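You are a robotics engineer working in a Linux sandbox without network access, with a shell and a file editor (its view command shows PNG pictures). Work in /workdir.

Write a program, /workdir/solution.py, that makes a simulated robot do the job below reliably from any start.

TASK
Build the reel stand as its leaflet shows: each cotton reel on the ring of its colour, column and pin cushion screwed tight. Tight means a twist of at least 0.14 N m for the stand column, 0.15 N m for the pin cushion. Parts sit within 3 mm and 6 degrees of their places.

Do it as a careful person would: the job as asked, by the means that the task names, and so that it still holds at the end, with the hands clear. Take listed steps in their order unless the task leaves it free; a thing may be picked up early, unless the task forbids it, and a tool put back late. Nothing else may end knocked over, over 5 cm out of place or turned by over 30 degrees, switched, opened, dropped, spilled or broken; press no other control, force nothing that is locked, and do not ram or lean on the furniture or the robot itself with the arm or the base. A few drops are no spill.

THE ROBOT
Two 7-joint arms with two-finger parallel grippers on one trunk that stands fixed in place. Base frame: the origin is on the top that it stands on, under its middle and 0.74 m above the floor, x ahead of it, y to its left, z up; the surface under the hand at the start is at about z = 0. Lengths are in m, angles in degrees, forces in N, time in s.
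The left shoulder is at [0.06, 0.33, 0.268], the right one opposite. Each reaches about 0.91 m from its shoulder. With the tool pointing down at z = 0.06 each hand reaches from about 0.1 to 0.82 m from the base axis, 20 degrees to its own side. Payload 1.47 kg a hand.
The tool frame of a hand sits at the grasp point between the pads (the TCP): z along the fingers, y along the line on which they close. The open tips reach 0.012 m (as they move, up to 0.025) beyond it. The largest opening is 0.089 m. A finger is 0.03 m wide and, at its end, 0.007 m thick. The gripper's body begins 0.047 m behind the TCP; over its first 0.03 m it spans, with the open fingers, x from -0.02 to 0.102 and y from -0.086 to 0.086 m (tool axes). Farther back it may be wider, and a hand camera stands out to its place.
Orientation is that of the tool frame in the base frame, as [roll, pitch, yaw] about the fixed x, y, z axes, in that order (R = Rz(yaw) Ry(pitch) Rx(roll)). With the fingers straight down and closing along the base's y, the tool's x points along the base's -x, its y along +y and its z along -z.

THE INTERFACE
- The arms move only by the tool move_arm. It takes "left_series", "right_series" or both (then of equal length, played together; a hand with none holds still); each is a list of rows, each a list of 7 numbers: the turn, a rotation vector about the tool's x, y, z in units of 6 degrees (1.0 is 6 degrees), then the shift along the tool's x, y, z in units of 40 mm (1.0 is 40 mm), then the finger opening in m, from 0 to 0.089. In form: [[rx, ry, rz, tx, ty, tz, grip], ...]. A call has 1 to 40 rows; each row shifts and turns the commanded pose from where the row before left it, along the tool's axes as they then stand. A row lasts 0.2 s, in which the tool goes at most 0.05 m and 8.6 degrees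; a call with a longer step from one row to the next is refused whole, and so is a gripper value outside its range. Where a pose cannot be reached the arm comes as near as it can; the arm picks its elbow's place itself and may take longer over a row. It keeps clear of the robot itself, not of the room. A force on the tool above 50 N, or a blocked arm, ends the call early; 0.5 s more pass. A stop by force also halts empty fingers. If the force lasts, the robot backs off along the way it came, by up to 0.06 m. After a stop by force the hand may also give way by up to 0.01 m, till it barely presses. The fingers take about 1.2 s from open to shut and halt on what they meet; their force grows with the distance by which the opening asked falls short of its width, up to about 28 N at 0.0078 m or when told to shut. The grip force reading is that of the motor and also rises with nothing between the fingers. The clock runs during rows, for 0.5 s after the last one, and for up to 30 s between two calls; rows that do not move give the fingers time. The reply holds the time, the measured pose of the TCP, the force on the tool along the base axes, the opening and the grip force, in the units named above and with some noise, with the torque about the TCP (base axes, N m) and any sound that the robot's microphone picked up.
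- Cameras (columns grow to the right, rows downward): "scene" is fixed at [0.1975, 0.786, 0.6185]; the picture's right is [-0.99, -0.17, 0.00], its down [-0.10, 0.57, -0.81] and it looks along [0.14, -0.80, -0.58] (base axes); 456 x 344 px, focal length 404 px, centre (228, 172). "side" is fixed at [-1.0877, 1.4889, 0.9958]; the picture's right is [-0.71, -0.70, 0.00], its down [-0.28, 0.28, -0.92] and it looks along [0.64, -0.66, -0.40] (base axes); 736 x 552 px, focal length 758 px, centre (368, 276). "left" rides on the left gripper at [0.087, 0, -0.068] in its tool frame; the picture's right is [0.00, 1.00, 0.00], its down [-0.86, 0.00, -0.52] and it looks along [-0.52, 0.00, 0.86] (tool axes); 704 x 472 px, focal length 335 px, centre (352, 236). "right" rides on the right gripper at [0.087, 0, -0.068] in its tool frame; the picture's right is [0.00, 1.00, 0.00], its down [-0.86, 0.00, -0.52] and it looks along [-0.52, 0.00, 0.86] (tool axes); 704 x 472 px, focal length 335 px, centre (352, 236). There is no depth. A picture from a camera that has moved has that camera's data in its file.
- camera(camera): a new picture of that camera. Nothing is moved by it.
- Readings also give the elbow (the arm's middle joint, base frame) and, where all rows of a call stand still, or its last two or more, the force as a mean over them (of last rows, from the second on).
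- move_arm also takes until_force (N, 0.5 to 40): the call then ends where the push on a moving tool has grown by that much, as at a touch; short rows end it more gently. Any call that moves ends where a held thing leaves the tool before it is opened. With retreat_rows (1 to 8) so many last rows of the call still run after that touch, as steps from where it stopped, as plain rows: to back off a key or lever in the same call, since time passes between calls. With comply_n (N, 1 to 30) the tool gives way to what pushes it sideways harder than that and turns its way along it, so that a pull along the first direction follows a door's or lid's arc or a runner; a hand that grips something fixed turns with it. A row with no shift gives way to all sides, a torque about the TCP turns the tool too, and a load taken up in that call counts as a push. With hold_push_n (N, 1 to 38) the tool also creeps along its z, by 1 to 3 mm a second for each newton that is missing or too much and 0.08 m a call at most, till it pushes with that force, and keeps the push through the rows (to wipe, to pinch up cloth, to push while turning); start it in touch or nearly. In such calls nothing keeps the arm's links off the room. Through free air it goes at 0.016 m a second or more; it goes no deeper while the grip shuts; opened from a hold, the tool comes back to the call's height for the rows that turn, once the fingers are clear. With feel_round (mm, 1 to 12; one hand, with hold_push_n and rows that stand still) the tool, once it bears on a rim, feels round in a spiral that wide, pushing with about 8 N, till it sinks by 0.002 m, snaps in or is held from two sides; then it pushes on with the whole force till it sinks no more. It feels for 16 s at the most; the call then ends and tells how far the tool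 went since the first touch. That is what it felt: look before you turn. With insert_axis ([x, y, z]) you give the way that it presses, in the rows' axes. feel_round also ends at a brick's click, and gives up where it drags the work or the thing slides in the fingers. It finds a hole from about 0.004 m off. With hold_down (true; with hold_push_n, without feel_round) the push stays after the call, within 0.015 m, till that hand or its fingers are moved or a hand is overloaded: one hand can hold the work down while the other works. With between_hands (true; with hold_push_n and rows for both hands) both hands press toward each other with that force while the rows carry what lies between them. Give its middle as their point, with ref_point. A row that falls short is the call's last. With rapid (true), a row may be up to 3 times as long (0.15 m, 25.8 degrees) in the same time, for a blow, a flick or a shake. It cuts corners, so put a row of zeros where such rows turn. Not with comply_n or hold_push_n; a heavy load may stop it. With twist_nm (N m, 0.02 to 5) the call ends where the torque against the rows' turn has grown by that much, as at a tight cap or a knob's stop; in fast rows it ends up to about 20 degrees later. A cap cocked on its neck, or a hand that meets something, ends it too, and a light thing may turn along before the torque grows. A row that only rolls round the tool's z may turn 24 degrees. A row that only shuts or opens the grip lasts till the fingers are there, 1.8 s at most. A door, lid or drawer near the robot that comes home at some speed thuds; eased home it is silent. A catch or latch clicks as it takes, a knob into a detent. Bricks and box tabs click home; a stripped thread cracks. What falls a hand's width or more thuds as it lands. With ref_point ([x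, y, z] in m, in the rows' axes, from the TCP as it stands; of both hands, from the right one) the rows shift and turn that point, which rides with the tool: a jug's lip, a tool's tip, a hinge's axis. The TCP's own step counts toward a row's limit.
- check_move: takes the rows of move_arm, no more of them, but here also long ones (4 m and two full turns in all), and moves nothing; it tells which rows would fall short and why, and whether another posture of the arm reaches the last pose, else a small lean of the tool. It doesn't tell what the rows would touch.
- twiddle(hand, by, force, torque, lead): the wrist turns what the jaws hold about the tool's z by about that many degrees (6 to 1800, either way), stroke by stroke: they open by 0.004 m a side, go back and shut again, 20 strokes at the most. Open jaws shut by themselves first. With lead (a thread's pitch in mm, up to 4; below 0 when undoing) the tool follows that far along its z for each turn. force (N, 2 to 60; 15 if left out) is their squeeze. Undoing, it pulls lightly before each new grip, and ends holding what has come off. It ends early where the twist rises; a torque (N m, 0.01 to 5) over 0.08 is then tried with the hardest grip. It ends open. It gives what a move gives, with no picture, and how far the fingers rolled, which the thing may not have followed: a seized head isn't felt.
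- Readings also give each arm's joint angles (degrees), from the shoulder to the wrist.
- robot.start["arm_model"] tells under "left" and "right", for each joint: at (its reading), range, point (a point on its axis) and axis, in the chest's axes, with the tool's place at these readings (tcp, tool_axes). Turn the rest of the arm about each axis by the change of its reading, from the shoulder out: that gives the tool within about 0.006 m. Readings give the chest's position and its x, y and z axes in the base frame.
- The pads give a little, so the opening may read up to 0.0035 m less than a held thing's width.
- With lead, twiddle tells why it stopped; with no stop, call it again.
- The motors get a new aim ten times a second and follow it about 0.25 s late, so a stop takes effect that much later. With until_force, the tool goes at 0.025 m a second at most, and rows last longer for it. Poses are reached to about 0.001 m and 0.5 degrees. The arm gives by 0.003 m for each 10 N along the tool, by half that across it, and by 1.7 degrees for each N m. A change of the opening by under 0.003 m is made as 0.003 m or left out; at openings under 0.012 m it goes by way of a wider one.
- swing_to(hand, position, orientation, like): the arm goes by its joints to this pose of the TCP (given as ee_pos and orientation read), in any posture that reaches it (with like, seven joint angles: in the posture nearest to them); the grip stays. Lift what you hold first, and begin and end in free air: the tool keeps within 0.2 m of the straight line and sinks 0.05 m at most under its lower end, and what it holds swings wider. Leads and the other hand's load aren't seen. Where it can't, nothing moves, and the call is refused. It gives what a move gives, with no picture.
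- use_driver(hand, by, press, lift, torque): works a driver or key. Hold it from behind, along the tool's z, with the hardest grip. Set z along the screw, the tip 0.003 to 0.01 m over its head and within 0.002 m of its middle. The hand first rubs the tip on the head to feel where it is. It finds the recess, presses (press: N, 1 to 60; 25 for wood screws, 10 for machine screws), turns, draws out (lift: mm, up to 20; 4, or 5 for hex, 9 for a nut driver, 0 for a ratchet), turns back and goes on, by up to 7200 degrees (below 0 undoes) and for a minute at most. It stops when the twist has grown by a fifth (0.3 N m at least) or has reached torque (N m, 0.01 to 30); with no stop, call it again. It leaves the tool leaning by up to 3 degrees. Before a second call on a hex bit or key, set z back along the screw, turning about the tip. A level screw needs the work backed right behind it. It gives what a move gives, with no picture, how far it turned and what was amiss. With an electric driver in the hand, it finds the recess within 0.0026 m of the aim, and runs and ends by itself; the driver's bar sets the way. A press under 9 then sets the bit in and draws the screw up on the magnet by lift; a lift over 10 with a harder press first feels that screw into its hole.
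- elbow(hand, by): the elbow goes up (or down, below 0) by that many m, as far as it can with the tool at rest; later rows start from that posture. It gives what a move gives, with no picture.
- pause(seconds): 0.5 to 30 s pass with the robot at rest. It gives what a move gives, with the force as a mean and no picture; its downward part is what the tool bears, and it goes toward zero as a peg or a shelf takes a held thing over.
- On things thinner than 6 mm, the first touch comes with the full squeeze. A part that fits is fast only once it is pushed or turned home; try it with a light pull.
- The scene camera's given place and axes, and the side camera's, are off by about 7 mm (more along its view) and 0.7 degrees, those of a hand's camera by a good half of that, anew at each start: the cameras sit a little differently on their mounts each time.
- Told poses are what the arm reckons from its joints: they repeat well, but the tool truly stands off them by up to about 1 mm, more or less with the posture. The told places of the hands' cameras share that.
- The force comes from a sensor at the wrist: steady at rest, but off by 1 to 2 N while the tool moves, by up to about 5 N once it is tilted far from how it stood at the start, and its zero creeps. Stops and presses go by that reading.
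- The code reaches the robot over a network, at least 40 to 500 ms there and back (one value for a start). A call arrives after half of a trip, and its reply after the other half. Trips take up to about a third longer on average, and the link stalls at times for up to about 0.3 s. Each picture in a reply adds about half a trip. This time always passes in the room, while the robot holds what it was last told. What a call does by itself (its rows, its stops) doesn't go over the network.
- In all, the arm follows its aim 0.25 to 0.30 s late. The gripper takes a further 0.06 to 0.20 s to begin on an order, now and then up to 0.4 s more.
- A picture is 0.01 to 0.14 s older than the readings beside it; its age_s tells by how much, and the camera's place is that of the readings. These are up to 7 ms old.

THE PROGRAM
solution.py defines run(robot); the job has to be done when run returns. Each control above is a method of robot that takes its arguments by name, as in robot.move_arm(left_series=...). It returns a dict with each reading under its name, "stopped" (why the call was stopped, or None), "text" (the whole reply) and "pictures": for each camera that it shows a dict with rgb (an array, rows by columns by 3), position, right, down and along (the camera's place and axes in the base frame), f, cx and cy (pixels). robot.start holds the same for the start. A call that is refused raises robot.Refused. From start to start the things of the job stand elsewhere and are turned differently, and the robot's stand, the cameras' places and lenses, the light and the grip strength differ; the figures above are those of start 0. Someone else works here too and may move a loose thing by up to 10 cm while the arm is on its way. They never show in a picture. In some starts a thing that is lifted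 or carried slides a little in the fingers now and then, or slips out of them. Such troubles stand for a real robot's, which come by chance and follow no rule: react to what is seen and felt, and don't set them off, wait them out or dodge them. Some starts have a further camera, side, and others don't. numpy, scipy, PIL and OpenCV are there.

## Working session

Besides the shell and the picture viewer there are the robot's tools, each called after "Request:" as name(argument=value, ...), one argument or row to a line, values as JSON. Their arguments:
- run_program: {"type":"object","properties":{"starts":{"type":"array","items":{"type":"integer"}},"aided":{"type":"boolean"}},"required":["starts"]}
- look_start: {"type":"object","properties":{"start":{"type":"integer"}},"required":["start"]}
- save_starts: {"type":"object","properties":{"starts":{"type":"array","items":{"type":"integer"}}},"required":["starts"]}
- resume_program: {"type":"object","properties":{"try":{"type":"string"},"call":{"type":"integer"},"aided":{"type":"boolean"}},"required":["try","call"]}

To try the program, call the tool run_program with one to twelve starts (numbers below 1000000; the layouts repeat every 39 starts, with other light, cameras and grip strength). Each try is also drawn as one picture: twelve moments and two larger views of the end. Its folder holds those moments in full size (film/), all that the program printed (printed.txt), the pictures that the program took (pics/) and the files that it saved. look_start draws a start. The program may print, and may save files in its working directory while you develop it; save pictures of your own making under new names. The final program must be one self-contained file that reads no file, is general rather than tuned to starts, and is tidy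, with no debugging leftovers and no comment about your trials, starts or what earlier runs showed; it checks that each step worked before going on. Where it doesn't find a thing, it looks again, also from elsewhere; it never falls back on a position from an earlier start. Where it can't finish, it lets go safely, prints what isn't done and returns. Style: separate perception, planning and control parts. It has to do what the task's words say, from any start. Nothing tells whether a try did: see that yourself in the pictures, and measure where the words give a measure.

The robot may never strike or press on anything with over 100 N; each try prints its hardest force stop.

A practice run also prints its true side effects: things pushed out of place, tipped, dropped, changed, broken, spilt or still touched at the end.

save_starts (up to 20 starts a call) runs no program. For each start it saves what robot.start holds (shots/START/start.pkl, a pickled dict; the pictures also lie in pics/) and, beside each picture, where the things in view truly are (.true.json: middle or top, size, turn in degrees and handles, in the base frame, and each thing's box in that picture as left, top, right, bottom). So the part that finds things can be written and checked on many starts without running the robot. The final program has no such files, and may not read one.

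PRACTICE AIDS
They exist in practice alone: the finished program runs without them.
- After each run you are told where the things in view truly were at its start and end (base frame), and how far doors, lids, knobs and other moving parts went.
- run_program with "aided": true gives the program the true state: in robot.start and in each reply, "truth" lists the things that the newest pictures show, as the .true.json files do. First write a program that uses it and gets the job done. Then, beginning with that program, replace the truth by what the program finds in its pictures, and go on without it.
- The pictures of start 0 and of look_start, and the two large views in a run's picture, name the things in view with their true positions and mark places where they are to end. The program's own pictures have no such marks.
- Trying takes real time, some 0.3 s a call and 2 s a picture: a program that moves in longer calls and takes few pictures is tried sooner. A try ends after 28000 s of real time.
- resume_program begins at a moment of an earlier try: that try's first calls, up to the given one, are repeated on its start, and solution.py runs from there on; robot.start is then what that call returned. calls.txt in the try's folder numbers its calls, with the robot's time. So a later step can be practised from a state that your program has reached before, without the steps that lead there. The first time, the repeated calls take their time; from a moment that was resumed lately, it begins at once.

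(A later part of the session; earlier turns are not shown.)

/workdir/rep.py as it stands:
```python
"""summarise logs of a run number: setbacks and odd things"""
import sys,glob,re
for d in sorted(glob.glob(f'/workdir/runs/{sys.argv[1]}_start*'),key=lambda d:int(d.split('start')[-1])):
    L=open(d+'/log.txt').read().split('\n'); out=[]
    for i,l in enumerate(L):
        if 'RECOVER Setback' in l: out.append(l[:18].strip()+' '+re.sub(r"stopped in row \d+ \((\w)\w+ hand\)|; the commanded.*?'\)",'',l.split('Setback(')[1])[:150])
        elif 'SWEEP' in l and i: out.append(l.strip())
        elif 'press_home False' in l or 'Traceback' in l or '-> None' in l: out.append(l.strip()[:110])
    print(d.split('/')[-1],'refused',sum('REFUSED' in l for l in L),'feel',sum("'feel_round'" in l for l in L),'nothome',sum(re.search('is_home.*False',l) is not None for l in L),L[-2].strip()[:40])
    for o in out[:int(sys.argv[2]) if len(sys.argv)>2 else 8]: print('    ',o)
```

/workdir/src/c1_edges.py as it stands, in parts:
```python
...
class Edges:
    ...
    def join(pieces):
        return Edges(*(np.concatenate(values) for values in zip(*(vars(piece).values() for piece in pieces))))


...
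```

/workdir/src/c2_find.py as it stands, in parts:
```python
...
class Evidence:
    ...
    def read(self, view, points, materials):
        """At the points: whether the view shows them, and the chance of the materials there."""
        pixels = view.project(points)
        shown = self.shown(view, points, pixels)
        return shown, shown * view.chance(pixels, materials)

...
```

Request:
run_program(
  starts=[3,4,6,7,15,16],
  aided=true,
)

```text
start 3: the program ran to its end; ended at 1428 s after 603 calls; force stops 0; side effects: none; picture: runs/016_start3/film.png
truly, at the start (base frame, m): round stand foot middle [0.339, -0.075, 0.03], turned -90.0 degrees; reel pin middle [0.412, 0.211, 0.049], turned -90.0 degrees; cotton reel middle [0.358, -0.209, 0.031], turned -108.0 degrees; reel pin middle [0.412, 0.171, 0.049], turned -90.0 degrees; cotton reel middle [0.268, 0.093, 0.031], turned -61.0 degrees; reel pin middle [0.413, 0.131, 0.049], turned -90.0 degrees; cotton reel middle [0.374, -0.377, 0.031], turned -158.0 degrees; reel pin middle [0.413, 0.091, 0.049], turned -90.0 degrees; cotton reel middle [0.254, -0.338, 0.031], turned -28.0 degrees; reel pin middle [0.413, 0.051, 0.049], turned -90.0 degrees; cotton reel middle [0.268, -0.426, 0.014], turned 5.0 degrees; steel thimble middle [0.467, -0.16, 0.02], turned 119.0 degrees; button dish middle [0.194, 0.229, 0.018], turned -84.0 degrees; stand column middle [0.464, 0.046, 0.025], turned -164.0 degrees; pin cushion middle [0.097, -0.144, 0.028], turned -98.0 degrees; pin block middle [0.413, 0.131, 0.021], turned -90.0 degrees
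truly, at the end (base frame, m): round stand foot middle [0.339, -0.074, 0.03], turned -89.0 degrees; reel pin middle [0.312, -0.121, 0.053], turned -14.0 degrees; cotton reel middle [0.312, -0.028, 0.057], turned 12.0 degrees; reel pin middle [0.366, -0.12, 0.053], turned -44.0 degrees; cotton reel middle [0.366, -0.026, 0.057], turned 153.0 degrees; reel pin middle [0.393, -0.073, 0.053], turned -120.0 degrees; cotton reel middle [0.394, -0.073, 0.057], turned 67.0 degrees; reel pin middle [0.366, -0.026, 0.053], turned -16.0 degrees; cotton reel middle [0.366, -0.12, 0.057], turned 152.0 degrees; reel pin middle [0.312, -0.028, 0.053], turned -44.0 degrees; cotton reel middle [0.312, -0.122, 0.057], turned -41.0 degrees; steel thimble middle [0.284, -0.074, 0.046], turned -62.0 degrees; button dish middle [0.34, -0.074, 0.137], turned -91.0 degrees; stand column middle [0.339, -0.074, 0.09], turned 171.0 degrees; pin cushion middle [0.339, -0.074, 0.161], turned -163.0 degrees
Setback with the dish: the fingers met something on their way down.
The reel stand is built.
robot time 1428 calls 603 pics 126 cpu 148

start 4: the program ran to its end; ended at 1269 s after 545 calls; force stops 0; side effects: none; picture: runs/016_start4/film.png
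truly, at the start (base frame, m): round stand foot middle [0.334, -0.051, 0.03], turned -86.0 degrees; reel pin middle [0.391, 0.238, 0.049], turned -86.0 degrees; cotton reel middle [0.324, -0.326, 0.031], turned 177.0 degrees; reel pin middle [0.394, 0.198, 0.049], turned -86.0 degrees; cotton reel middle [0.43, -0.315, 0.031], turned 113.0 degrees; reel pin middle [0.396, 0.158, 0.049], turned -86.0 degrees; cotton reel middle [0.452, -0.025, 0.031], turned 36.0 degrees; reel pin middle [0.399, 0.118, 0.049], turned -86.0 degrees; cotton reel middle [0.22, -0.186, 0.031], turned 7.0 degrees; reel pin middle [0.401, 0.078, 0.049], turned -86.0 degrees; cotton reel middle [0.487, -0.463, 0.022], turned 75.0 degrees; steel thimble middle [0.236, -0.391, 0.01], turned -176.0 degrees; button dish middle [0.182, 0.099, 0.018], turned 77.0 degrees; stand column middle [0.171, -0.005, 0.02], turned -86.0 degrees; pin cushion middle [0.422, -0.436, 0.029], turned 103.0 degrees; reel stand leaflet middle [0.612, -0.115, 0.133], turned -89.0 degrees
truly, at the end (base frame, m): round stand foot middle [0.334, -0.051, 0.03], turned -86.0 degrees; reel pin middle [0.31, -0.099, 0.053], turned -100.0 degrees; cotton reel middle [0.304, -0.005, 0.057], turned -53.0 degrees; reel pin middle [0.364, -0.096, 0.053], turned -58.0 degrees; cotton reel middle [0.358, -0.003, 0.057], turned 70.0 degrees; reel pin middle [0.388, -0.047, 0.053], turned -39.0 degrees; cotton reel middle [0.389, -0.046, 0.057], turned 36.0 degrees; reel pin middle [0.358, -0.003, 0.053], turned -79.0 degrees; cotton reel middle [0.364, -0.096, 0.057], turned -110.0 degrees; reel pin middle [0.304, -0.006, 0.053], turned 3.0 degrees; cotton reel middle [0.31, -0.1, 0.057], turned 141.0 degrees; steel thimble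 middle [0.28, -0.054, 0.046], turned -141.0 degrees; button dish middle [0.335, -0.05, 0.137], turned 73.0 degrees; stand column middle [0.334, -0.051, 0.09], turned 23.0 degrees; pin cushion middle [0.334, -0.051, 0.161], turned 76.0 degrees
Setback with the yellow reel: a swing ended early (stopped (right hand): the held thing left the tool; the commanded pose is now the measured one).
The reel stand is built.
robot time 1269 calls 545 pics 115 cpu 89

start 6: the program ran to its end; ended at 1605 s after 658 calls; force stops 0; side effects: none; picture: runs/016_start6/film.png
truly, at the start (base frame, m): round stand foot middle [0.335, -0.018, 0.03], turned -88.0 degrees; reel pin middle [0.402, 0.269, 0.049], turned -88.0 degrees; cotton reel middle [0.169, -0.078, 0.014], turned -91.0 degrees; reel pin middle [0.403, 0.229, 0.049], turned -88.0 degrees; cotton reel middle [0.328, -0.18, 0.031], turned 103.0 degrees; reel pin middle [0.404, 0.189, 0.049], turned -88.0 degrees; cotton reel middle [0.266, -0.378, 0.022], turned 101.0 degrees; reel pin middle [0.406, 0.149, 0.049], turned -88.0 degrees; cotton reel middle [0.265, -0.138, 0.031], turned -15.0 degrees; reel pin middle [0.407, 0.109, 0.049], turned -88.0 degrees; cotton reel middle [0.497, 0.058, 0.023], turned -143.0 degrees; steel thimble middle [0.172, -0.148, 0.011], turned 75.0 degrees; button dish middle [0.189, 0.285, 0.019], turned 167.0 degrees; stand column middle [0.46, 0.344, 0.016], turned 31.0 degrees; pin cushion middle [0.186, -0.328, 0.029], turned -112.0 degrees; pin block middle [0.404, 0.189, 0.021], turned -88.0 degrees
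truly, at the end (base frame, m): round stand foot middle [0.335, -0.018, 0.03], turned -88.0 degrees; reel pin middle [0.31, -0.066, 0.053], turned -15.0 degrees; cotton reel middle [0.307, 0.028, 0.057], turned 47.0 degrees; reel pin middle [0.364, -0.064, 0.053], turned -43.0 degrees; cotton reel middle [0.36, 0.03, 0.057], turned -27.0 degrees; reel pin middle [0.389, -0.016, 0.053], turned -118.0 degrees; cotton reel middle [0.389, -0.016, 0.057], turned -93.0 degrees; reel pin middle [0.361, 0.03, 0.053], turned -103.0 degrees; cotton reel middle [0.364, -0.063, 0.057], turned -119.0 degrees; reel pin middle [0.307, 0.028, 0.053], turned -28.0 degrees; cotton reel middle [0.311, -0.066, 0.057], turned 162.0 degrees; steel thimble middle [0.282, -0.019, 0.046], turned -38.0 degrees; button dish middle [0.336, -0.018, 0.137], turned 175.0 degrees; stand column middle [0.335, -0.018, 0.09], turned -19.0 degrees; pin cushion middle [0.335, -0.018, 0.161], turned -125.0 degrees
Setback with the purple reel: it is not where it was.
The reel stand is built.
robot time 1605 calls 658 pics 137 cpu 140

start 7: the program ran to its end; ended at 1432 s after 527 calls; force stops 0; side effects: none; picture: runs/016_start7/film.png
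truly, at the start (base frame, m): round stand foot middle [0.296, 0.035, 0.03], turned -89.0 degrees; reel pin middle [0.366, 0.321, 0.049], turned -89.0 degrees; cotton reel middle [0.258, -0.324, 0.022], turned -63.0 degrees; reel pin middle [0.367, 0.281, 0.049], turned -89.0 degrees; cotton reel middle [0.438, -0.3, 0.022], turned 116.0 degrees; reel pin middle [0.368, 0.241, 0.049], turned -89.0 degrees; cotton reel middle [0.167, -0.204, 0.031], turned 68.0 degrees; reel pin middle [0.368, 0.201, 0.049], turned -89.0 degrees; cotton reel middle [0.422, -0.11, 0.031], turned 133.0 degrees; reel pin middle [0.369, 0.161, 0.049], turned -89.0 degrees; cotton reel middle [0.426, 0.004, 0.031], turned 61.0 degrees; steel thimble middle [0.306, -0.123, 0.02], turned -86.0 degrees; button dish middle [0.162, 0.16, 0.019], turned 89.0 degrees; stand column middle [0.277, 0.26, 0.025], turned 160.0 degrees; pin cushion middle [0.301, 0.174, 0.038], turned -144.0 degrees; reel stand leaflet middle [0.566, 0.026, 0.133], turned -91.0 degrees
truly, at the end (base frame, m): round stand foot middle [0.296, 0.034, 0.03], turned -89.0 degrees; reel pin middle [0.27, -0.013, 0.053], turned -134.0 degrees; cotton reel middle [0.269, 0.081, 0.057], turned -97.0 degrees; reel pin middle [0.324, -0.012, 0.053], turned -177.0 degrees; cotton reel middle [0.323, 0.082, 0.057], turned 101.0 degrees; reel pin middle [0.351, 0.035, 0.053], turned -138.0 degrees; cotton reel middle [0.351, 0.035, 0.057], turned -56.0 degrees; reel pin middle [0.323, 0.081, 0.053], turned -89.0 degrees; cotton reel middle [0.325, -0.012, 0.057], turned -2.0 degrees; reel pin middle [0.269, 0.081, 0.053], turned -89.0 degrees; cotton reel middle [0.269, -0.013, 0.057], turned -120.0 degrees; steel thimble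 middle [0.242, 0.033, 0.046], turned 5.0 degrees; button dish middle [0.297, 0.034, 0.137], turned 90.0 degrees; stand column middle [0.296, 0.034, 0.09], turned 62.0 degrees; pin cushion middle [0.296, 0.034, 0.161], turned 173.0 degrees
The reel stand is built.
robot time 1432 calls 527 pics 114 cpu 110

start 15: the program ran to its end; ended at 1404 s after 591 calls; force stops 0; side effects: none; picture: runs/016_start15/film.png
truly, at the start (base frame, m): round stand foot middle [0.342, -0.068, 0.03], turned -90.0 degrees; reel pin middle [0.414, 0.217, 0.049], turned -90.0 degrees; cotton reel middle [0.421, -0.386, 0.031], turned -23.0 degrees; reel pin middle [0.415, 0.177, 0.049], turned -90.0 degrees; cotton reel middle [0.458, -0.118, 0.031], turned 35.0 degrees; reel pin middle [0.415, 0.137, 0.049], turned -90.0 degrees; cotton reel middle [0.481, -0.211, 0.031], turned -97.0 degrees; reel pin middle [0.415, 0.097, 0.049], turned -90.0 degrees; cotton reel middle [0.508, -0.352, 0.014], turned -105.0 degrees; reel pin middle [0.416, 0.057, 0.049], turned -90.0 degrees; cotton reel middle [0.352, -0.369, 0.031], turned 52.0 degrees; steel thimble middle [0.364, -0.421, 0.011], turned -115.0 degrees; button dish middle [0.184, -0.157, 0.016], turned 91.0 degrees; stand column middle [0.116, 0.047, 0.016], turned 37.0 degrees; pin cushion middle [0.167, -0.376, 0.023], turned 131.0 degrees; reel stand leaflet middle [0.617, -0.094, 0.133], turned -89.0 degrees
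truly, at the end (base frame, m): round stand foot middle [0.342, -0.067, 0.03], turned -91.0 degrees; reel pin middle [0.315, -0.114, 0.053], turned -150.0 degrees; cotton reel middle [0.316, -0.02, 0.057], turned 82.0 degrees; reel pin middle [0.369, -0.114, 0.053], turned -179.0 degrees; cotton reel middle [0.369, -0.02, 0.057], turned 46.0 degrees; reel pin middle [0.396, -0.067, 0.053], turned -149.0 degrees; cotton reel middle [0.396, -0.067, 0.057], turned -142.0 degrees; reel pin middle [0.37, -0.021, 0.053], turned -151.0 degrees; cotton reel middle [0.369, -0.114, 0.057], turned -11.0 degrees; reel pin middle [0.316, -0.02, 0.053], turned -104.0 degrees; cotton reel middle [0.314, -0.114, 0.057], turned -9.0 degrees; steel thimble middle [0.287, -0.067, 0.046], turned -85.0 degrees; button dish middle [0.342, -0.067, 0.137], turned 74.0 degrees; stand column middle [0.342, -0.067, 0.09], turned -103.0 degrees; pin cushion middle [0.342, -0.067, 0.161], turned 64.0 degrees
Setback with the column: there is no free way for the arm.
The reel stand is built.
robot time 1404 calls 591 pics 125 cpu 117

start 16: the program ran to its end; ended at 1518 s after 587 calls; force stops 0; side effects: none; picture: runs/016_start16/film.png
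truly, at the start (base frame, m): round stand foot middle [0.325, -0.122, 0.03], turned 93.0 degrees; reel pin middle [0.381, 0.215, 0.049], turned -92.0 degrees; cotton reel middle [0.125, -0.125, 0.014], turned -94.0 degrees; reel pin middle [0.38, 0.175, 0.049], turned -92.0 degrees; cotton reel middle [0.431, -0.421, 0.022], turned 132.0 degrees; reel pin middle [0.378, 0.135, 0.049], turned -92.0 degrees; cotton reel middle [0.171, -0.281, 0.031], turned 128.0 degrees; reel pin middle [0.377, 0.095, 0.049], turned -92.0 degrees; cotton reel middle [0.321, -0.27, 0.031], turned 48.0 degrees; reel pin middle [0.375, 0.055, 0.049], turned -92.0 degrees; cotton reel middle [0.457, -0.348, 0.014], turned 80.0 degrees; steel thimble middle [0.291, -0.371, 0.02], turned 25.0 degrees; button dish middle [0.193, 0.21, 0.019], turned -111.0 degrees; stand column middle [0.133, 0.113, 0.02], turned -141.0 degrees; pin cushion middle [0.161, -0.009, 0.038], turned 80.0 degrees; pin block middle [0.378, 0.135, 0.021], turned -92.0 degrees
truly, at the end (base frame, m): round stand foot middle [0.326, -0.121, 0.03], turned 89.0 degrees; reel pin middle [0.353, -0.075, 0.053], turned -137.0 degrees; cotton reel middle [0.352, -0.169, 0.057], turned -78.0 degrees; reel pin middle [0.299, -0.074, 0.053], turned -64.0 degrees; cotton reel middle [0.297, -0.168, 0.057], turned 73.0 degrees; reel pin middle [0.271, -0.12, 0.053], turned -3.0 degrees; cotton reel middle [0.272, -0.12, 0.057], turned -51.0 degrees; reel pin middle [0.298, -0.168, 0.053], turned -159.0 degrees; cotton reel middle [0.3, -0.074, 0.057], turned 64.0 degrees; reel pin middle [0.352, -0.169, 0.053], turned -63.0 degrees; cotton reel middle [0.353, -0.075, 0.057], turned -7.0 degrees; steel thimble middle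 [0.38, -0.123, 0.046], turned 40.0 degrees; button dish middle [0.326, -0.121, 0.137], turned -117.0 degrees; stand column middle [0.326, -0.121, 0.09], turned -23.0 degrees; pin cushion middle [0.326, -0.121, 0.161], turned 52.0 degrees
The reel stand is built.
robot time 1518 calls 587 pics 124 cpu 117
```

```bash
cd /workdir && cp -r src src_ok016 && python3 rep.py 016 && python3 - <<'EOF'
import glob,re
for d in sorted(glob.glob('runs/01[46]_start*')):
    L=open(d+'/log.txt').read().split('\n'); seq=[]; cur=[]; z=[]
    for l in L:
        m=re.search(r"\(([-\d.]+),([-\d.]+),([-\d.]+)\) op.*fingers rolled: ([-\d.]+)",l)
        if m: cur.append(float(m[4])); z.append(float(m[3]))
        elif cur and 'reply' not in l: seq.append((sum(cur[:-1]),cur[-1],len(cur))); cur=[]
    flips=set(re.findall(r'onmate (\w+ reel).*tilt \d+/1\d\d',' \n'.join(L)))
    print(d[5:],seq,flips)
EOF
grep -hi "sound\|thud\|click\|crack" runs/01[46]*/log.txt | cut -c1-250 | head
```

```text
016_start3 refused 0 feel 2 nothome 1 1428 c603 p126 END cpu 148
     988 c457 p99 REC 'the fingers met something on their way down') ['mount', 'take', 'close_on', 'go_round']
016_start4 refused 0 feel 2 nothome 1 1269 c545 p115 END cpu 89
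     651 c304 p67 REC 'a swing ended early (stopped (right hand): the held thing left the tool ['mount', 'fit', 'insert', 'bring_over_seat', 'approach', 'travel', 'swing']
     705 c330 p72 press_home False z over seat (2.0,-1.1,52.5)
016_start6 refused 3 feel 2 nothome 2 1605 c658 p137 END cpu 140
     1002 c445 p94 REC 'it is not where it was') ['mount', 'take', 'confirm']
016_start7 refused 0 feel 1 nothome 2 1432 c527 p114 END cpu 110
016_start15 refused 4 feel 1 nothome 3 1404 c591 p125 END cpu 117
     166 c89 p23 RECO 'there is no free way for the arm') ['mount', 'set_down', 'approach', 'travel']
016_start16 refused 0 feel 0 nothome 2 1518 c587 p124 END cpu 117
014_start0 [(1430.0, 1.0, 4), (2177.0, 1.0, 6)] set()
014_start1 [(1428.0, 1.0, 4), (2170.0, 1.0, 6)] set()
014_start7 [(1412.0, 1.0, 4)] set()
014_start9 [(1410.0, 1.0, 4), (2175.0, 1.0, 6)] set()
016_start15 [(1407.0, 1.0, 4), (2161.0, 7.0, 6)] {'blue reel'}
016_start16 [(1439.0, 1.0, 4), (2161.0, 1.0, 6)] set()
016_start3 [(1417.0, 1.0, 4), (2171.0, 1.0, 6)] set()
016_start4 [(1422.0, 1.0, 4), (2170.0, 1.0, 6)] set()
016_start6 [(1419.0, 1.0, 4), (2161.0, 1.0, 6)] {'purple reel'}
016_start7 [(1427.0, 1.0, 4), (2170.0, 1.0, 6)] set()
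```

```bash
cd /workdir && ls && wc -l src/*.py && cat build.sh && ls runs | tail -20
```

```text
O006.pkl
S.pkl
__pycache__
build.sh
cal0.py
col1.py
col2.py
data.py
dbg_way.py
dev0.py
dry.py
ed.py
exp
lib.py
m1.py
m2.py
m3.py
m4.py
m_scene.png
pics
rep.py
runs
shots
solution.py
src
src_bak_ctx4
src_ok016
start0
t_dish.py
t_find.py
t_fix.py
t_kin.py
t_near.py
t_sw.py
tab.py
v.png
v2.png
vis.py
x005.npy
x006.pkl
   102 src/a_base.py
    46 src/b0_hand.py
   277 src/b1_model.py
   148 src/c0_view.py
   191 src/c1_edges.py
   156 src/c2_find.py
   209 src/c3_parts.py
    95 src/d_kin.py
   178 src/e1_plan.py
   332 src/e2_grasp.py
   111 src/f_arm.py
   262 src/g_look.py
   223 src/h_handle.py
   109 src/i_build.py
  2439 total
#!/bin/bash
# usage: build.sh [exp file]   -> solution.py
cd /workdir
{ first=1; for f in src/*.py; do [ $first = 1 ] || printf '\n\n'; first=0; cat $f; done; if [ -n "$1" ]; then printf '\n\n'; cat exp/common.py "$@"; fi; } > solution.py
python3 -c "import ast;ast.parse(open('solution.py').read())"
007_start57
007_start76
008_start7
009_start7
010_start7
011_start7
012_start7
013_start0
013_start7
014_start0
014_start1
014_start7
014_start9
015_start9
016_start15
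016_start16
016_start3
016_start4
016_start6
016_start7
```

```bash
cd /workdir && cat src/a_base.py src/b0_hand.py src/b1_model.py
```

```text
"""Build the reel stand as its leaflet shows."""
from contextlib import suppress
from dataclasses import dataclass, field, replace
from functools import cache
from itertools import islice

import cv2
import numpy as np
from scipy import ndimage
from scipy.sparse.csgraph import dijkstra
from scipy.spatial.transform import Rotation

# =============================================================================
# Geometry. Poses are 4 x 4 matrices; lengths in m, angles in degrees.
# =============================================================================

MM = 0.001
EX, EY, UP = np.eye(3)
HANDS = ("left", "right")


def unit(v):
    v = np.asarray(v, float)
    return v / np.maximum(np.linalg.norm(v, axis=-1, keepdims=True), 1e-12)


def turn(axis, degrees):
    return Rotation.from_rotvec(unit(axis) * np.radians(degrees)).as_matrix()


def heading(degrees):
    return np.array([np.cos(np.radians(degrees)), np.sin(np.radians(degrees)), 0.0])


def bearing(v):
    return float(np.degrees(np.arctan2(v[1], v[0])))


def angle_between(a, b):
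    return float(np.degrees(np.arccos(np.clip(unit(a) @ unit(b), -1, 1))))


def pose(position=(0, 0, 0), rotation=np.eye(3)):
    matrix = np.eye(4)
    matrix[:3, :3], matrix[:3, 3] = rotation, position
    return matrix


def inverse(matrix):
    return pose(-matrix[:3, :3].T @ matrix[:3, 3], matrix[:3, :3].T)


def carry(matrix, points):
    """The points of a frame, as seen from the frame in which its pose is given."""
    return np.asarray(points) @ matrix[:3, :3].T + matrix[:3, 3]


def shifted(matrix, offset):
    return pose(matrix[:3, 3] + offset, matrix[:3, :3])


def nudged(matrix, step):
    """The pose after a small shift and turn (radians), both in its own axes."""
    return matrix @ pose(step[:3], Rotation.from_rotvec(step[3:]).as_matrix())


def axes_along(z_axis, x_hint=EX):
    z_axis = unit(z_axis)
    if abs(z_axis @ unit(x_hint)) > 0.99:
        x_hint = UP if abs(z_axis[2]) < 0.7 else EY
    y_axis = unit(np.cross(z_axis, x_hint))
    return np.column_stack([np.cross(y_axis, z_axis), y_axis, z_axis])


def between(first, second, share):
    rotvec = Rotation.from_matrix(first[:3, :3].T @ second[:3, :3]).as_rotvec()
    return pose(first[:3, 3] + share * (second[:3, 3] - first[:3, 3]),
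                first[:3, :3] @ Rotation.from_rotvec(share * rotvec).as_matrix())


def separation(first, second):
    """Distance and angle between two poses."""
    angle = Rotation.from_matrix(first[:3, :3].T @ second[:3, :3]).magnitude()
    return float(np.linalg.norm(first[:3, 3] - second[:3, 3])), float(np.degrees(angle))


def grid(*axes):
    return np.stack(np.meshgrid(*axes, indexing="ij"), -1).reshape(-1, len(axes))


def ray_hits_box(start, ends, low, high):
    run = ends - start
    run = np.where(np.abs(run) < 1e-9, 1e-9, run)
    first, second = (low - start) / run, (high - start) / run
    enters, leaves = np.minimum(first, second).max(-1), np.maximum(first, second).min(-1)
    return (enters < leaves) & (enters < 1) & (leaves > 0)


def rod_distance(points, start, end, radius):
    start, along = np.asarray(start), np.subtract(end, start)
    share = np.clip((points - start) @ along / (along @ along), 0, 1)
    return np.linalg.norm(points - start - share[..., None] * along, axis=-1) - radius
# =============================================================================
# The hand, in its tool frame
# =============================================================================

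WIDE_OPEN = 0.089
CAMERA_MOUNT = pose([0.087, 0, -0.068], np.column_stack([
    [0, 1, 0], unit([-0.8562, 0, -0.5166]), unit([-0.5166, 0, 0.8562])]))


def fingertip_reach(opening):
    """How far the tips stand beyond the TCP; they swing on 55 mm links."""
    sideways = 0.0355 - (WIDE_OPEN - opening) / 2
    return float(np.sqrt(0.055 ** 2 - sideways ** 2) - 0.030)


def spheres(centres, radius):
    centres = np.asarray(centres, float).reshape(-1, 3)
    return np.column_stack([centres, np.full(len(centres), radius)])


PALM = MM * np.vstack([
    spheres(grid([-15, 15], [-40, -20, 0, 20, 40], [-58, -78]), 13),
    spheres(grid([-14, 14], [-28, 0, 28], [-100, -135]), 26),
    spheres([0, 0, -175], 48),
    spheres(grid([-47], [-14, 0, 14], [-92, -113]), 15),
    spheres(grid([92], [-6, 6], [-82]), 21),
    spheres(np.linspace([45, 0, -118], [75, 0, -95], 3), 11)])


def finger_spheres(opening):
    across = np.linspace(-12, 12, 5)
    one = np.vstack([spheres(grid(across, [3.5], [-3, -8]), 3.5),
                     spheres(grid(across * 0.75, [6.5], [-17, -25, -33, -40]), 7),
                     spheres(grid([-6, 6], [11], [-48]), 10),
                     spheres(grid([0], [22], [-62]), 13),
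                     spheres(grid([0], [36], [-74]), 11)]) * MM
    one[:, :3] += [0, opening / 2, fingertip_reach(opening)]
    return np.vstack([one, one * [1, -1, 1, 1]])


def finger_boxes(opening):
    """Opposite corners of the boxes that hide things from the hand's camera."""
    for low, high in (([-16, 0.3, -44], [16, 15, 1.5]), ([-16, 2, -85], [16, 50, -38])):
        corners = np.array([low, high]) * MM + [0, opening / 2, fingertip_reach(opening)]
        yield corners
        yield np.sort(corners * [1, -1, 1], axis=0)
# =============================================================================
# The things of the job. Each turned part has its origin in the middle of its
# underside, with z toward the end that is up in the finished stand.
# =============================================================================

COLOURS = ("red", "yellow", "green", "blue", "purple")


class Shape:
    """A turned body, from its outline: (radius, height, material up to the next point) in mm."""

    CELL, BORDER = 0.25 * MM, 12 * MM

    def __init__(self, outline):
        self.outline = np.array([point[:2] for point in outline], float) * MM
        self.materials = [point[2] for point in outline]
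        self.runs = np.roll(self.outline, -1, 0) - self.outline
        self.normals = unit(self.runs @ [[0, -1], [1, 0]])
        self.radius, self.height = self.outline.max(0)
        self.middle = np.array([0, 0, self.height / 2])
        self.bound = float(np.hypot(self.radius, self.height / 2))
        size = np.ceil((self.outline.max(0) + [self.BORDER, 2 * self.BORDER]) / self.CELL).astype(int)
        solid = np.zeros(size[::-1], np.uint8)
        cv2.fillPoly(solid, [np.round(16 * (self.outline + [0, self.BORDER]) / self.CELL).astype(np.int32)],
                     1, shift=4)
        self.field = self.CELL * (ndimage.distance_transform_edt(1 - solid) - ndimage.distance_transform_edt(solid)
                                  + solid)

    def distance(self, points):
        """Signed distance of points, given in the part's frame, from its surface."""
        flat = np.stack([points[..., 2] + self.BORDER, np.hypot(points[..., 0], points[..., 1])], -1) / self.CELL
        cells = np.clip(flat, 0, np.array(self.field.shape) - 1)
        beyond = np.linalg.norm(flat - cells, axis=-1) * self.CELL
        cells = np.round(cells).astype(int)
        near = self.field[cells[..., 0], cells[..., 1]]
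        return np.where(beyond > 0, np.maximum(near, 0.7 * near + beyond), near)

    def rings(self, count=12):
        """Points round every corner of the outline."""
        around = np.array([heading(a) for a in np.linspace(0, 360, count, endpoint=False)])
        return np.vstack([r * around + h * UP for r, h in self.outline if r > 0])


SHAPES = {
    "foot": Shape([(0, 0, "dark"), (76, 0, "dark"), (76, 26, "dark"), (4, 26, "yellow"), (4, 40, "yellow"),
                   (0, 40, "yellow")]),
    "peg": Shape([(0, 0, "wood"), (5.5, 0, "wood"), (5.5, 13, "wood"), (4, 15, "wood"), (0, 15, "wood")]),
    "column": Shape([(0, 14, "hole"), (4, 14, "hole"), (4, 0, "dark"), (16.7, 0, "dark"), (16.7, 7, "dark"),
                     (13.7, 12.5, "dark"), (13.7, 77, "dark"), (14.7, 86, "dark"), (14.7, 92, "dark"), (3, 92, "yellow"),
                     (3, 107.5, "yellow"), (1.8, 109, "yellow"), (0, 109, "yellow")]),
    "pin": Shape([(0, 0, "wood"), (2.8, 0, "wood"), (4, 1.8, "wood"), (4, 70.2, "wood"), (2.8, 72, "wood"),
                  (0, 72, "wood")]),
    "reel": Shape([(4.6, 0, "wood"), (14.8, 0, "wood"), (14.8, 4.6, "thread"), (14.2, 5.6, "thread"),
                   (14.2, 38.4, "thread"), (14.8, 39.4, "wood"), (14.8, 44, "wood"), (4.6, 44, "hole")]),
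    "thimble": Shape([(0, 17, "hole"), (6.5, 17, "hole"), (6.5, 0, "grey"), (9.5, 0, "grey"), (9.5, 1.5, "grey"),
                      (8.9, 3.5, "grey"), (8.3, 17.5, "grey"), (5, 22, "grey"), (0, 22, "grey")]),
    "dish": Shape([(3.3, 0, "wood"), (39.8, 0, "wood"), (39.8, 19, "wood"), (36.6, 19, "wood"), (36, 5, "wood"),
                   (3.3, 5, "hole")]),
    "cushion": Shape([(0, 12, "hole"), (3, 12, "hole"), (3, 0, "dark"), (11.5, 0, "dark"), (11.5, 20, "dark"),
                      (23.3, 28, "dark"), (23.3, 32.5, "red"), (25.4, 39, "red"), (24.6, 45, "red"),
                      (20, 51.5, "red"), (11, 55.8, "red"), (0, 57, "red")]),
}

FOOT_TOP, COLUMN_BODY = 26 * MM, 92 * MM
RING_CIRCLE, RING_RADIUS = 54 * MM, 18.6 * MM
RING_BEARINGS = {"green": 0, "yellow": 60, "red": 120, "purple": 240, "blue": 300}
PEG_BEARING = 180
BOARD_SIZE = np.array([0.28, 0.64, 0.009])
BLOCK_SIZE = np.array([0.04, 0.20, 0.024])
LEAFLET_SIZE = np.array([0.193, 0.42, 0.265])
LEAFLET_LEAN = 0.153
LEAFLET_FACE = np.array([[0, -0.21, 0.003], [0, 0.21, 0.003], [LEAFLET_LEAN, 0.21, 0.265], [LEAFLET_LEAN, -0.21, 0.265]])
LEAFLET_NORMAL = unit([-LEAFLET_SIZE[2], 0, LEAFLET_LEAN])
BOARD_FRAME = 6 * MM
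PIN_SPACING, PIN_DEPTH_IN_BLOCK = 40 * MM, 20 * MM


@dataclass(frozen=True)
class Fitting:
    """How a kind of part goes onto the stand; heights are those of its underside."""
    seat: float  # above the foot's top, when it is home
    entry: float  # above its seat, where it first meets its mate
    thread: float = 0.0  # above its seat, where its thread begins
    pitch: float = 0.0


# In the order of the leaflet.
FITTINGS = {
    "column": Fitting(0, 14 * MM, 5 * MM, 1.25 * MM),
    "pin": Fitting(-18 * MM, 18 * MM),
    "reel": Fitting(0, 54 * MM),
    "thimble": Fitting(0, 15 * MM),
    "dish": Fitting(COLUMN_BODY, 17 * MM),
    "cushion": Fitting(COLUMN_BODY + 5 * MM, 12 * MM, 6 * MM, 1.0 * MM),
}
TIGHT = 0.24  # N m; well above the 0.14 and 0.15 that are asked for


def ring_place(colour):
    """The middle of a coloured ring in the foot's frame."""
    return RING_CIRCLE * heading(RING_BEARINGS[colour]) + FOOT_TOP * UP


@dataclass(eq=False)
class Part:
    """A part; a pin's colour is that of the ring that it is meant for."""
    kind: str
    pose: np.ndarray
    colour: str = ""
    fitted: bool = False

    @property
    def name(self):
        return f"pin for the {self.colour} ring" if self.kind == "pin" else f"{self.colour} {self.kind}".strip()

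    @property
    def seat(self):
        """Its place in the foot's frame."""
        if self.kind in ("peg", "thimble"):
            return pose(RING_CIRCLE * heading(PEG_BEARING) + FOOT_TOP * UP)
        return pose((ring_place(self.colour) if self.colour else FOOT_TOP * UP) + FITTINGS[self.kind].seat * UP)

    @property
    def shape(self):
        return SHAPES[self.kind]

    @property
    def materials(self):
        return [self.colour if name == "thread" else name for name in self.shape.materials]

    @property
    def axis(self):
        return self.pose[:3, 2]

    @property
    def middle(self):
        return carry(self.pose, self.shape.middle)

    @property
    def tilt(self):
        return angle_between(self.axis, UP)

    def at(self, height):
        return self.pose[:3, 3] + height * self.axis

    def distance(self, points):
        return self.shape.distance(carry(inverse(self.pose), points))

    def hull(self):
        return carry(self.pose, self.shape.rings(16))

    def hides(self, eye, points):
        """Which points lie behind the part for the eye."""
        ranges = np.linalg.norm(points - eye, axis=1)
        rays, offset, bound = (points - eye) / ranges[:, None], self.middle - eye, self.shape.bound
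        nearest = rays @ offset
        near = (offset @ offset - nearest ** 2 < bound ** 2) & (nearest - bound < ranges)
        if near.any():
            depths = np.minimum(nearest[near, None] + np.linspace(-bound, bound, 24), ranges[near, None] - 3 * MM)
            near[near] = self.distance(eye + depths[..., None] * rays[near, None]).min(1) < 0.5 * MM
        return near


def box_distance(points, half):
    over = np.abs(points) - half
    return np.linalg.norm(np.maximum(over, 0), axis=-1) + np.minimum(over.max(-1), 0)


@dataclass(eq=False)
class Box:
    """A box with its origin in the middle of its underside."""
    pose: np.ndarray
    size: np.ndarray

    def distance(self, points):
        return box_distance(carry(inverse(self.pose), points) - self.size * UP / 2, self.size / 2)

    def hull(self):
        return carry(self.pose, self.size * grid([-0.5, 0.5], [-0.5, 0.5], [0, 1]))

    def hides(self, eye, points):
        to_box = inverse(self.pose)
        return ray_hits_box(carry(to_box, eye), carry(to_box, points), self.size * [-0.5, -0.5, 0] + MM,
                            self.size * [0.5, 0.5, 1] - MM)


@dataclass(eq=False)
class Leaflet:
    """The easel, with its origin in the middle of its front edge and x toward its back."""
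    pose: np.ndarray

    def distance(self, points):
        local = carry(inverse(self.pose), points)
        return np.maximum(box_distance(local - LEAFLET_SIZE * [0.5, 0, 0.5], LEAFLET_SIZE / 2), local @ LEAFLET_NORMAL)

    def hull(self):
        return carry(self.pose, np.vstack([np.linspace(LEAFLET_FACE[0], LEAFLET_FACE[3], 9),
                                           np.linspace(LEAFLET_FACE[1], LEAFLET_FACE[2], 9),
                                           LEAFLET_FACE[:2] + LEAFLET_SIZE[0] * EX]))

    def hides(self, eye, points):
        start, ends = carry(inverse(self.pose), eye), carry(inverse(self.pose), points)
        before, behind = start @ LEAFLET_NORMAL, np.minimum(ends @ LEAFLET_NORMAL, 0)
        crossing = start + (before / (before - behind))[:, None] * (ends - start)
        return (behind < 0) & (abs(crossing[:, 1]) < LEAFLET_SIZE[1] / 2) & (crossing[:, 2] < LEAFLET_SIZE[2])


@dataclass(eq=False)
class Scene:
    """All that is known of the table."""
    board: Box = None
    block: Box = None
    leaflet: Leaflet = None
    foot: Part = None
    parts: list = field(default_factory=list)

    def things(self, but=()):
        """All that stands on the table or the board."""
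        return [thing for thing in (self.block, self.leaflet, self.foot, *self.parts) if thing and thing not in but]

    def all(self, kind):
        return [part for part in self.parts if part.kind == kind]

    def stand(self):
        """The foot and what is on it already."""
        return [self.foot] + [part for part in self.parts if part.fitted]

    def seat(self, part, raised=0.0):
        return self.foot.pose @ shifted(part.seat, raised * UP)

    def move_foot(self, place):
        self.foot.pose = place
        for part in self.stand()[1:]:
            part.pose = self.seat(part)

    def pin_places(self):
        """Where pins stand in their block."""
        return [self.block.pose @ pose([0, k * PIN_SPACING, BLOCK_SIZE[2] - PIN_DEPTH_IN_BLOCK]) for k in range(-2, 3)]

    def frame(self):
        """The four strips of the board's wooden frame."""
        length, width, height = BOARD_SIZE
        return [Box(self.board.pose @ pose(side * (BOARD_SIZE - BOARD_FRAME) / 2 * across), np.array(size))
                for across, size in ((EX, (BOARD_FRAME, width, height)), (EY, (length, BOARD_FRAME, height)))
                for side in (-1, 1)]

    def stored(self, part):
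        """Whether the part is a pin that stands in the block."""
        return part.kind == "pin" and part.tilt < 10 and self.block.distance(part.at(5 * MM)) < 0

    def loose(self):
        """The parts that lie about."""
        return [part for part in self.parts if not part.fitted and not self.stored(part)]

    def on_mate(self, part):
        """Whether the part has gone some way onto its mate."""
        offset = carry(inverse(self.seat(part)), part.at(0))
        return np.hypot(*offset[:2]) < 3.5 * MM and offset[2] < FITTINGS[part.kind].entry - 3 * MM and part.tilt < 8

    def inside_board(self, points):
        """How far the points lie inside the board's edge, seen from above."""
        return -box_distance(carry(inverse(self.board.pose), points)[..., :2], BOARD_SIZE[:2] / 2)

    def likelihood(self, points):
        """Parts are mostly on the board or close by."""
        return np.clip(1.3 + 2.5 * self.inside_board(points), 0.5, 1)

    def levelled(self, place):
        """The foot's pose if it lies flat there."""
        return pose([*place[:2, 3], BOARD_SIZE[2] * (self.inside_board(place[:3, 3]) > 0)], axes_along(UP, place[:3, 0]))

    def floor(self, points):
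        """Height of the table, the board or the foot under the points."""
        on_board = (np.abs(carry(inverse(self.board.pose), points)[..., :2]) < BOARD_SIZE[:2] / 2).all(-1)
        top = self.foot.at(FOOT_TOP)
        on_foot = ((points[..., :2] - top[:2]) ** 2).sum(-1) < (self.foot.shape.radius - 2 * MM) ** 2
        return np.where(on_foot, top[2], on_board * BOARD_SIZE[2])
```

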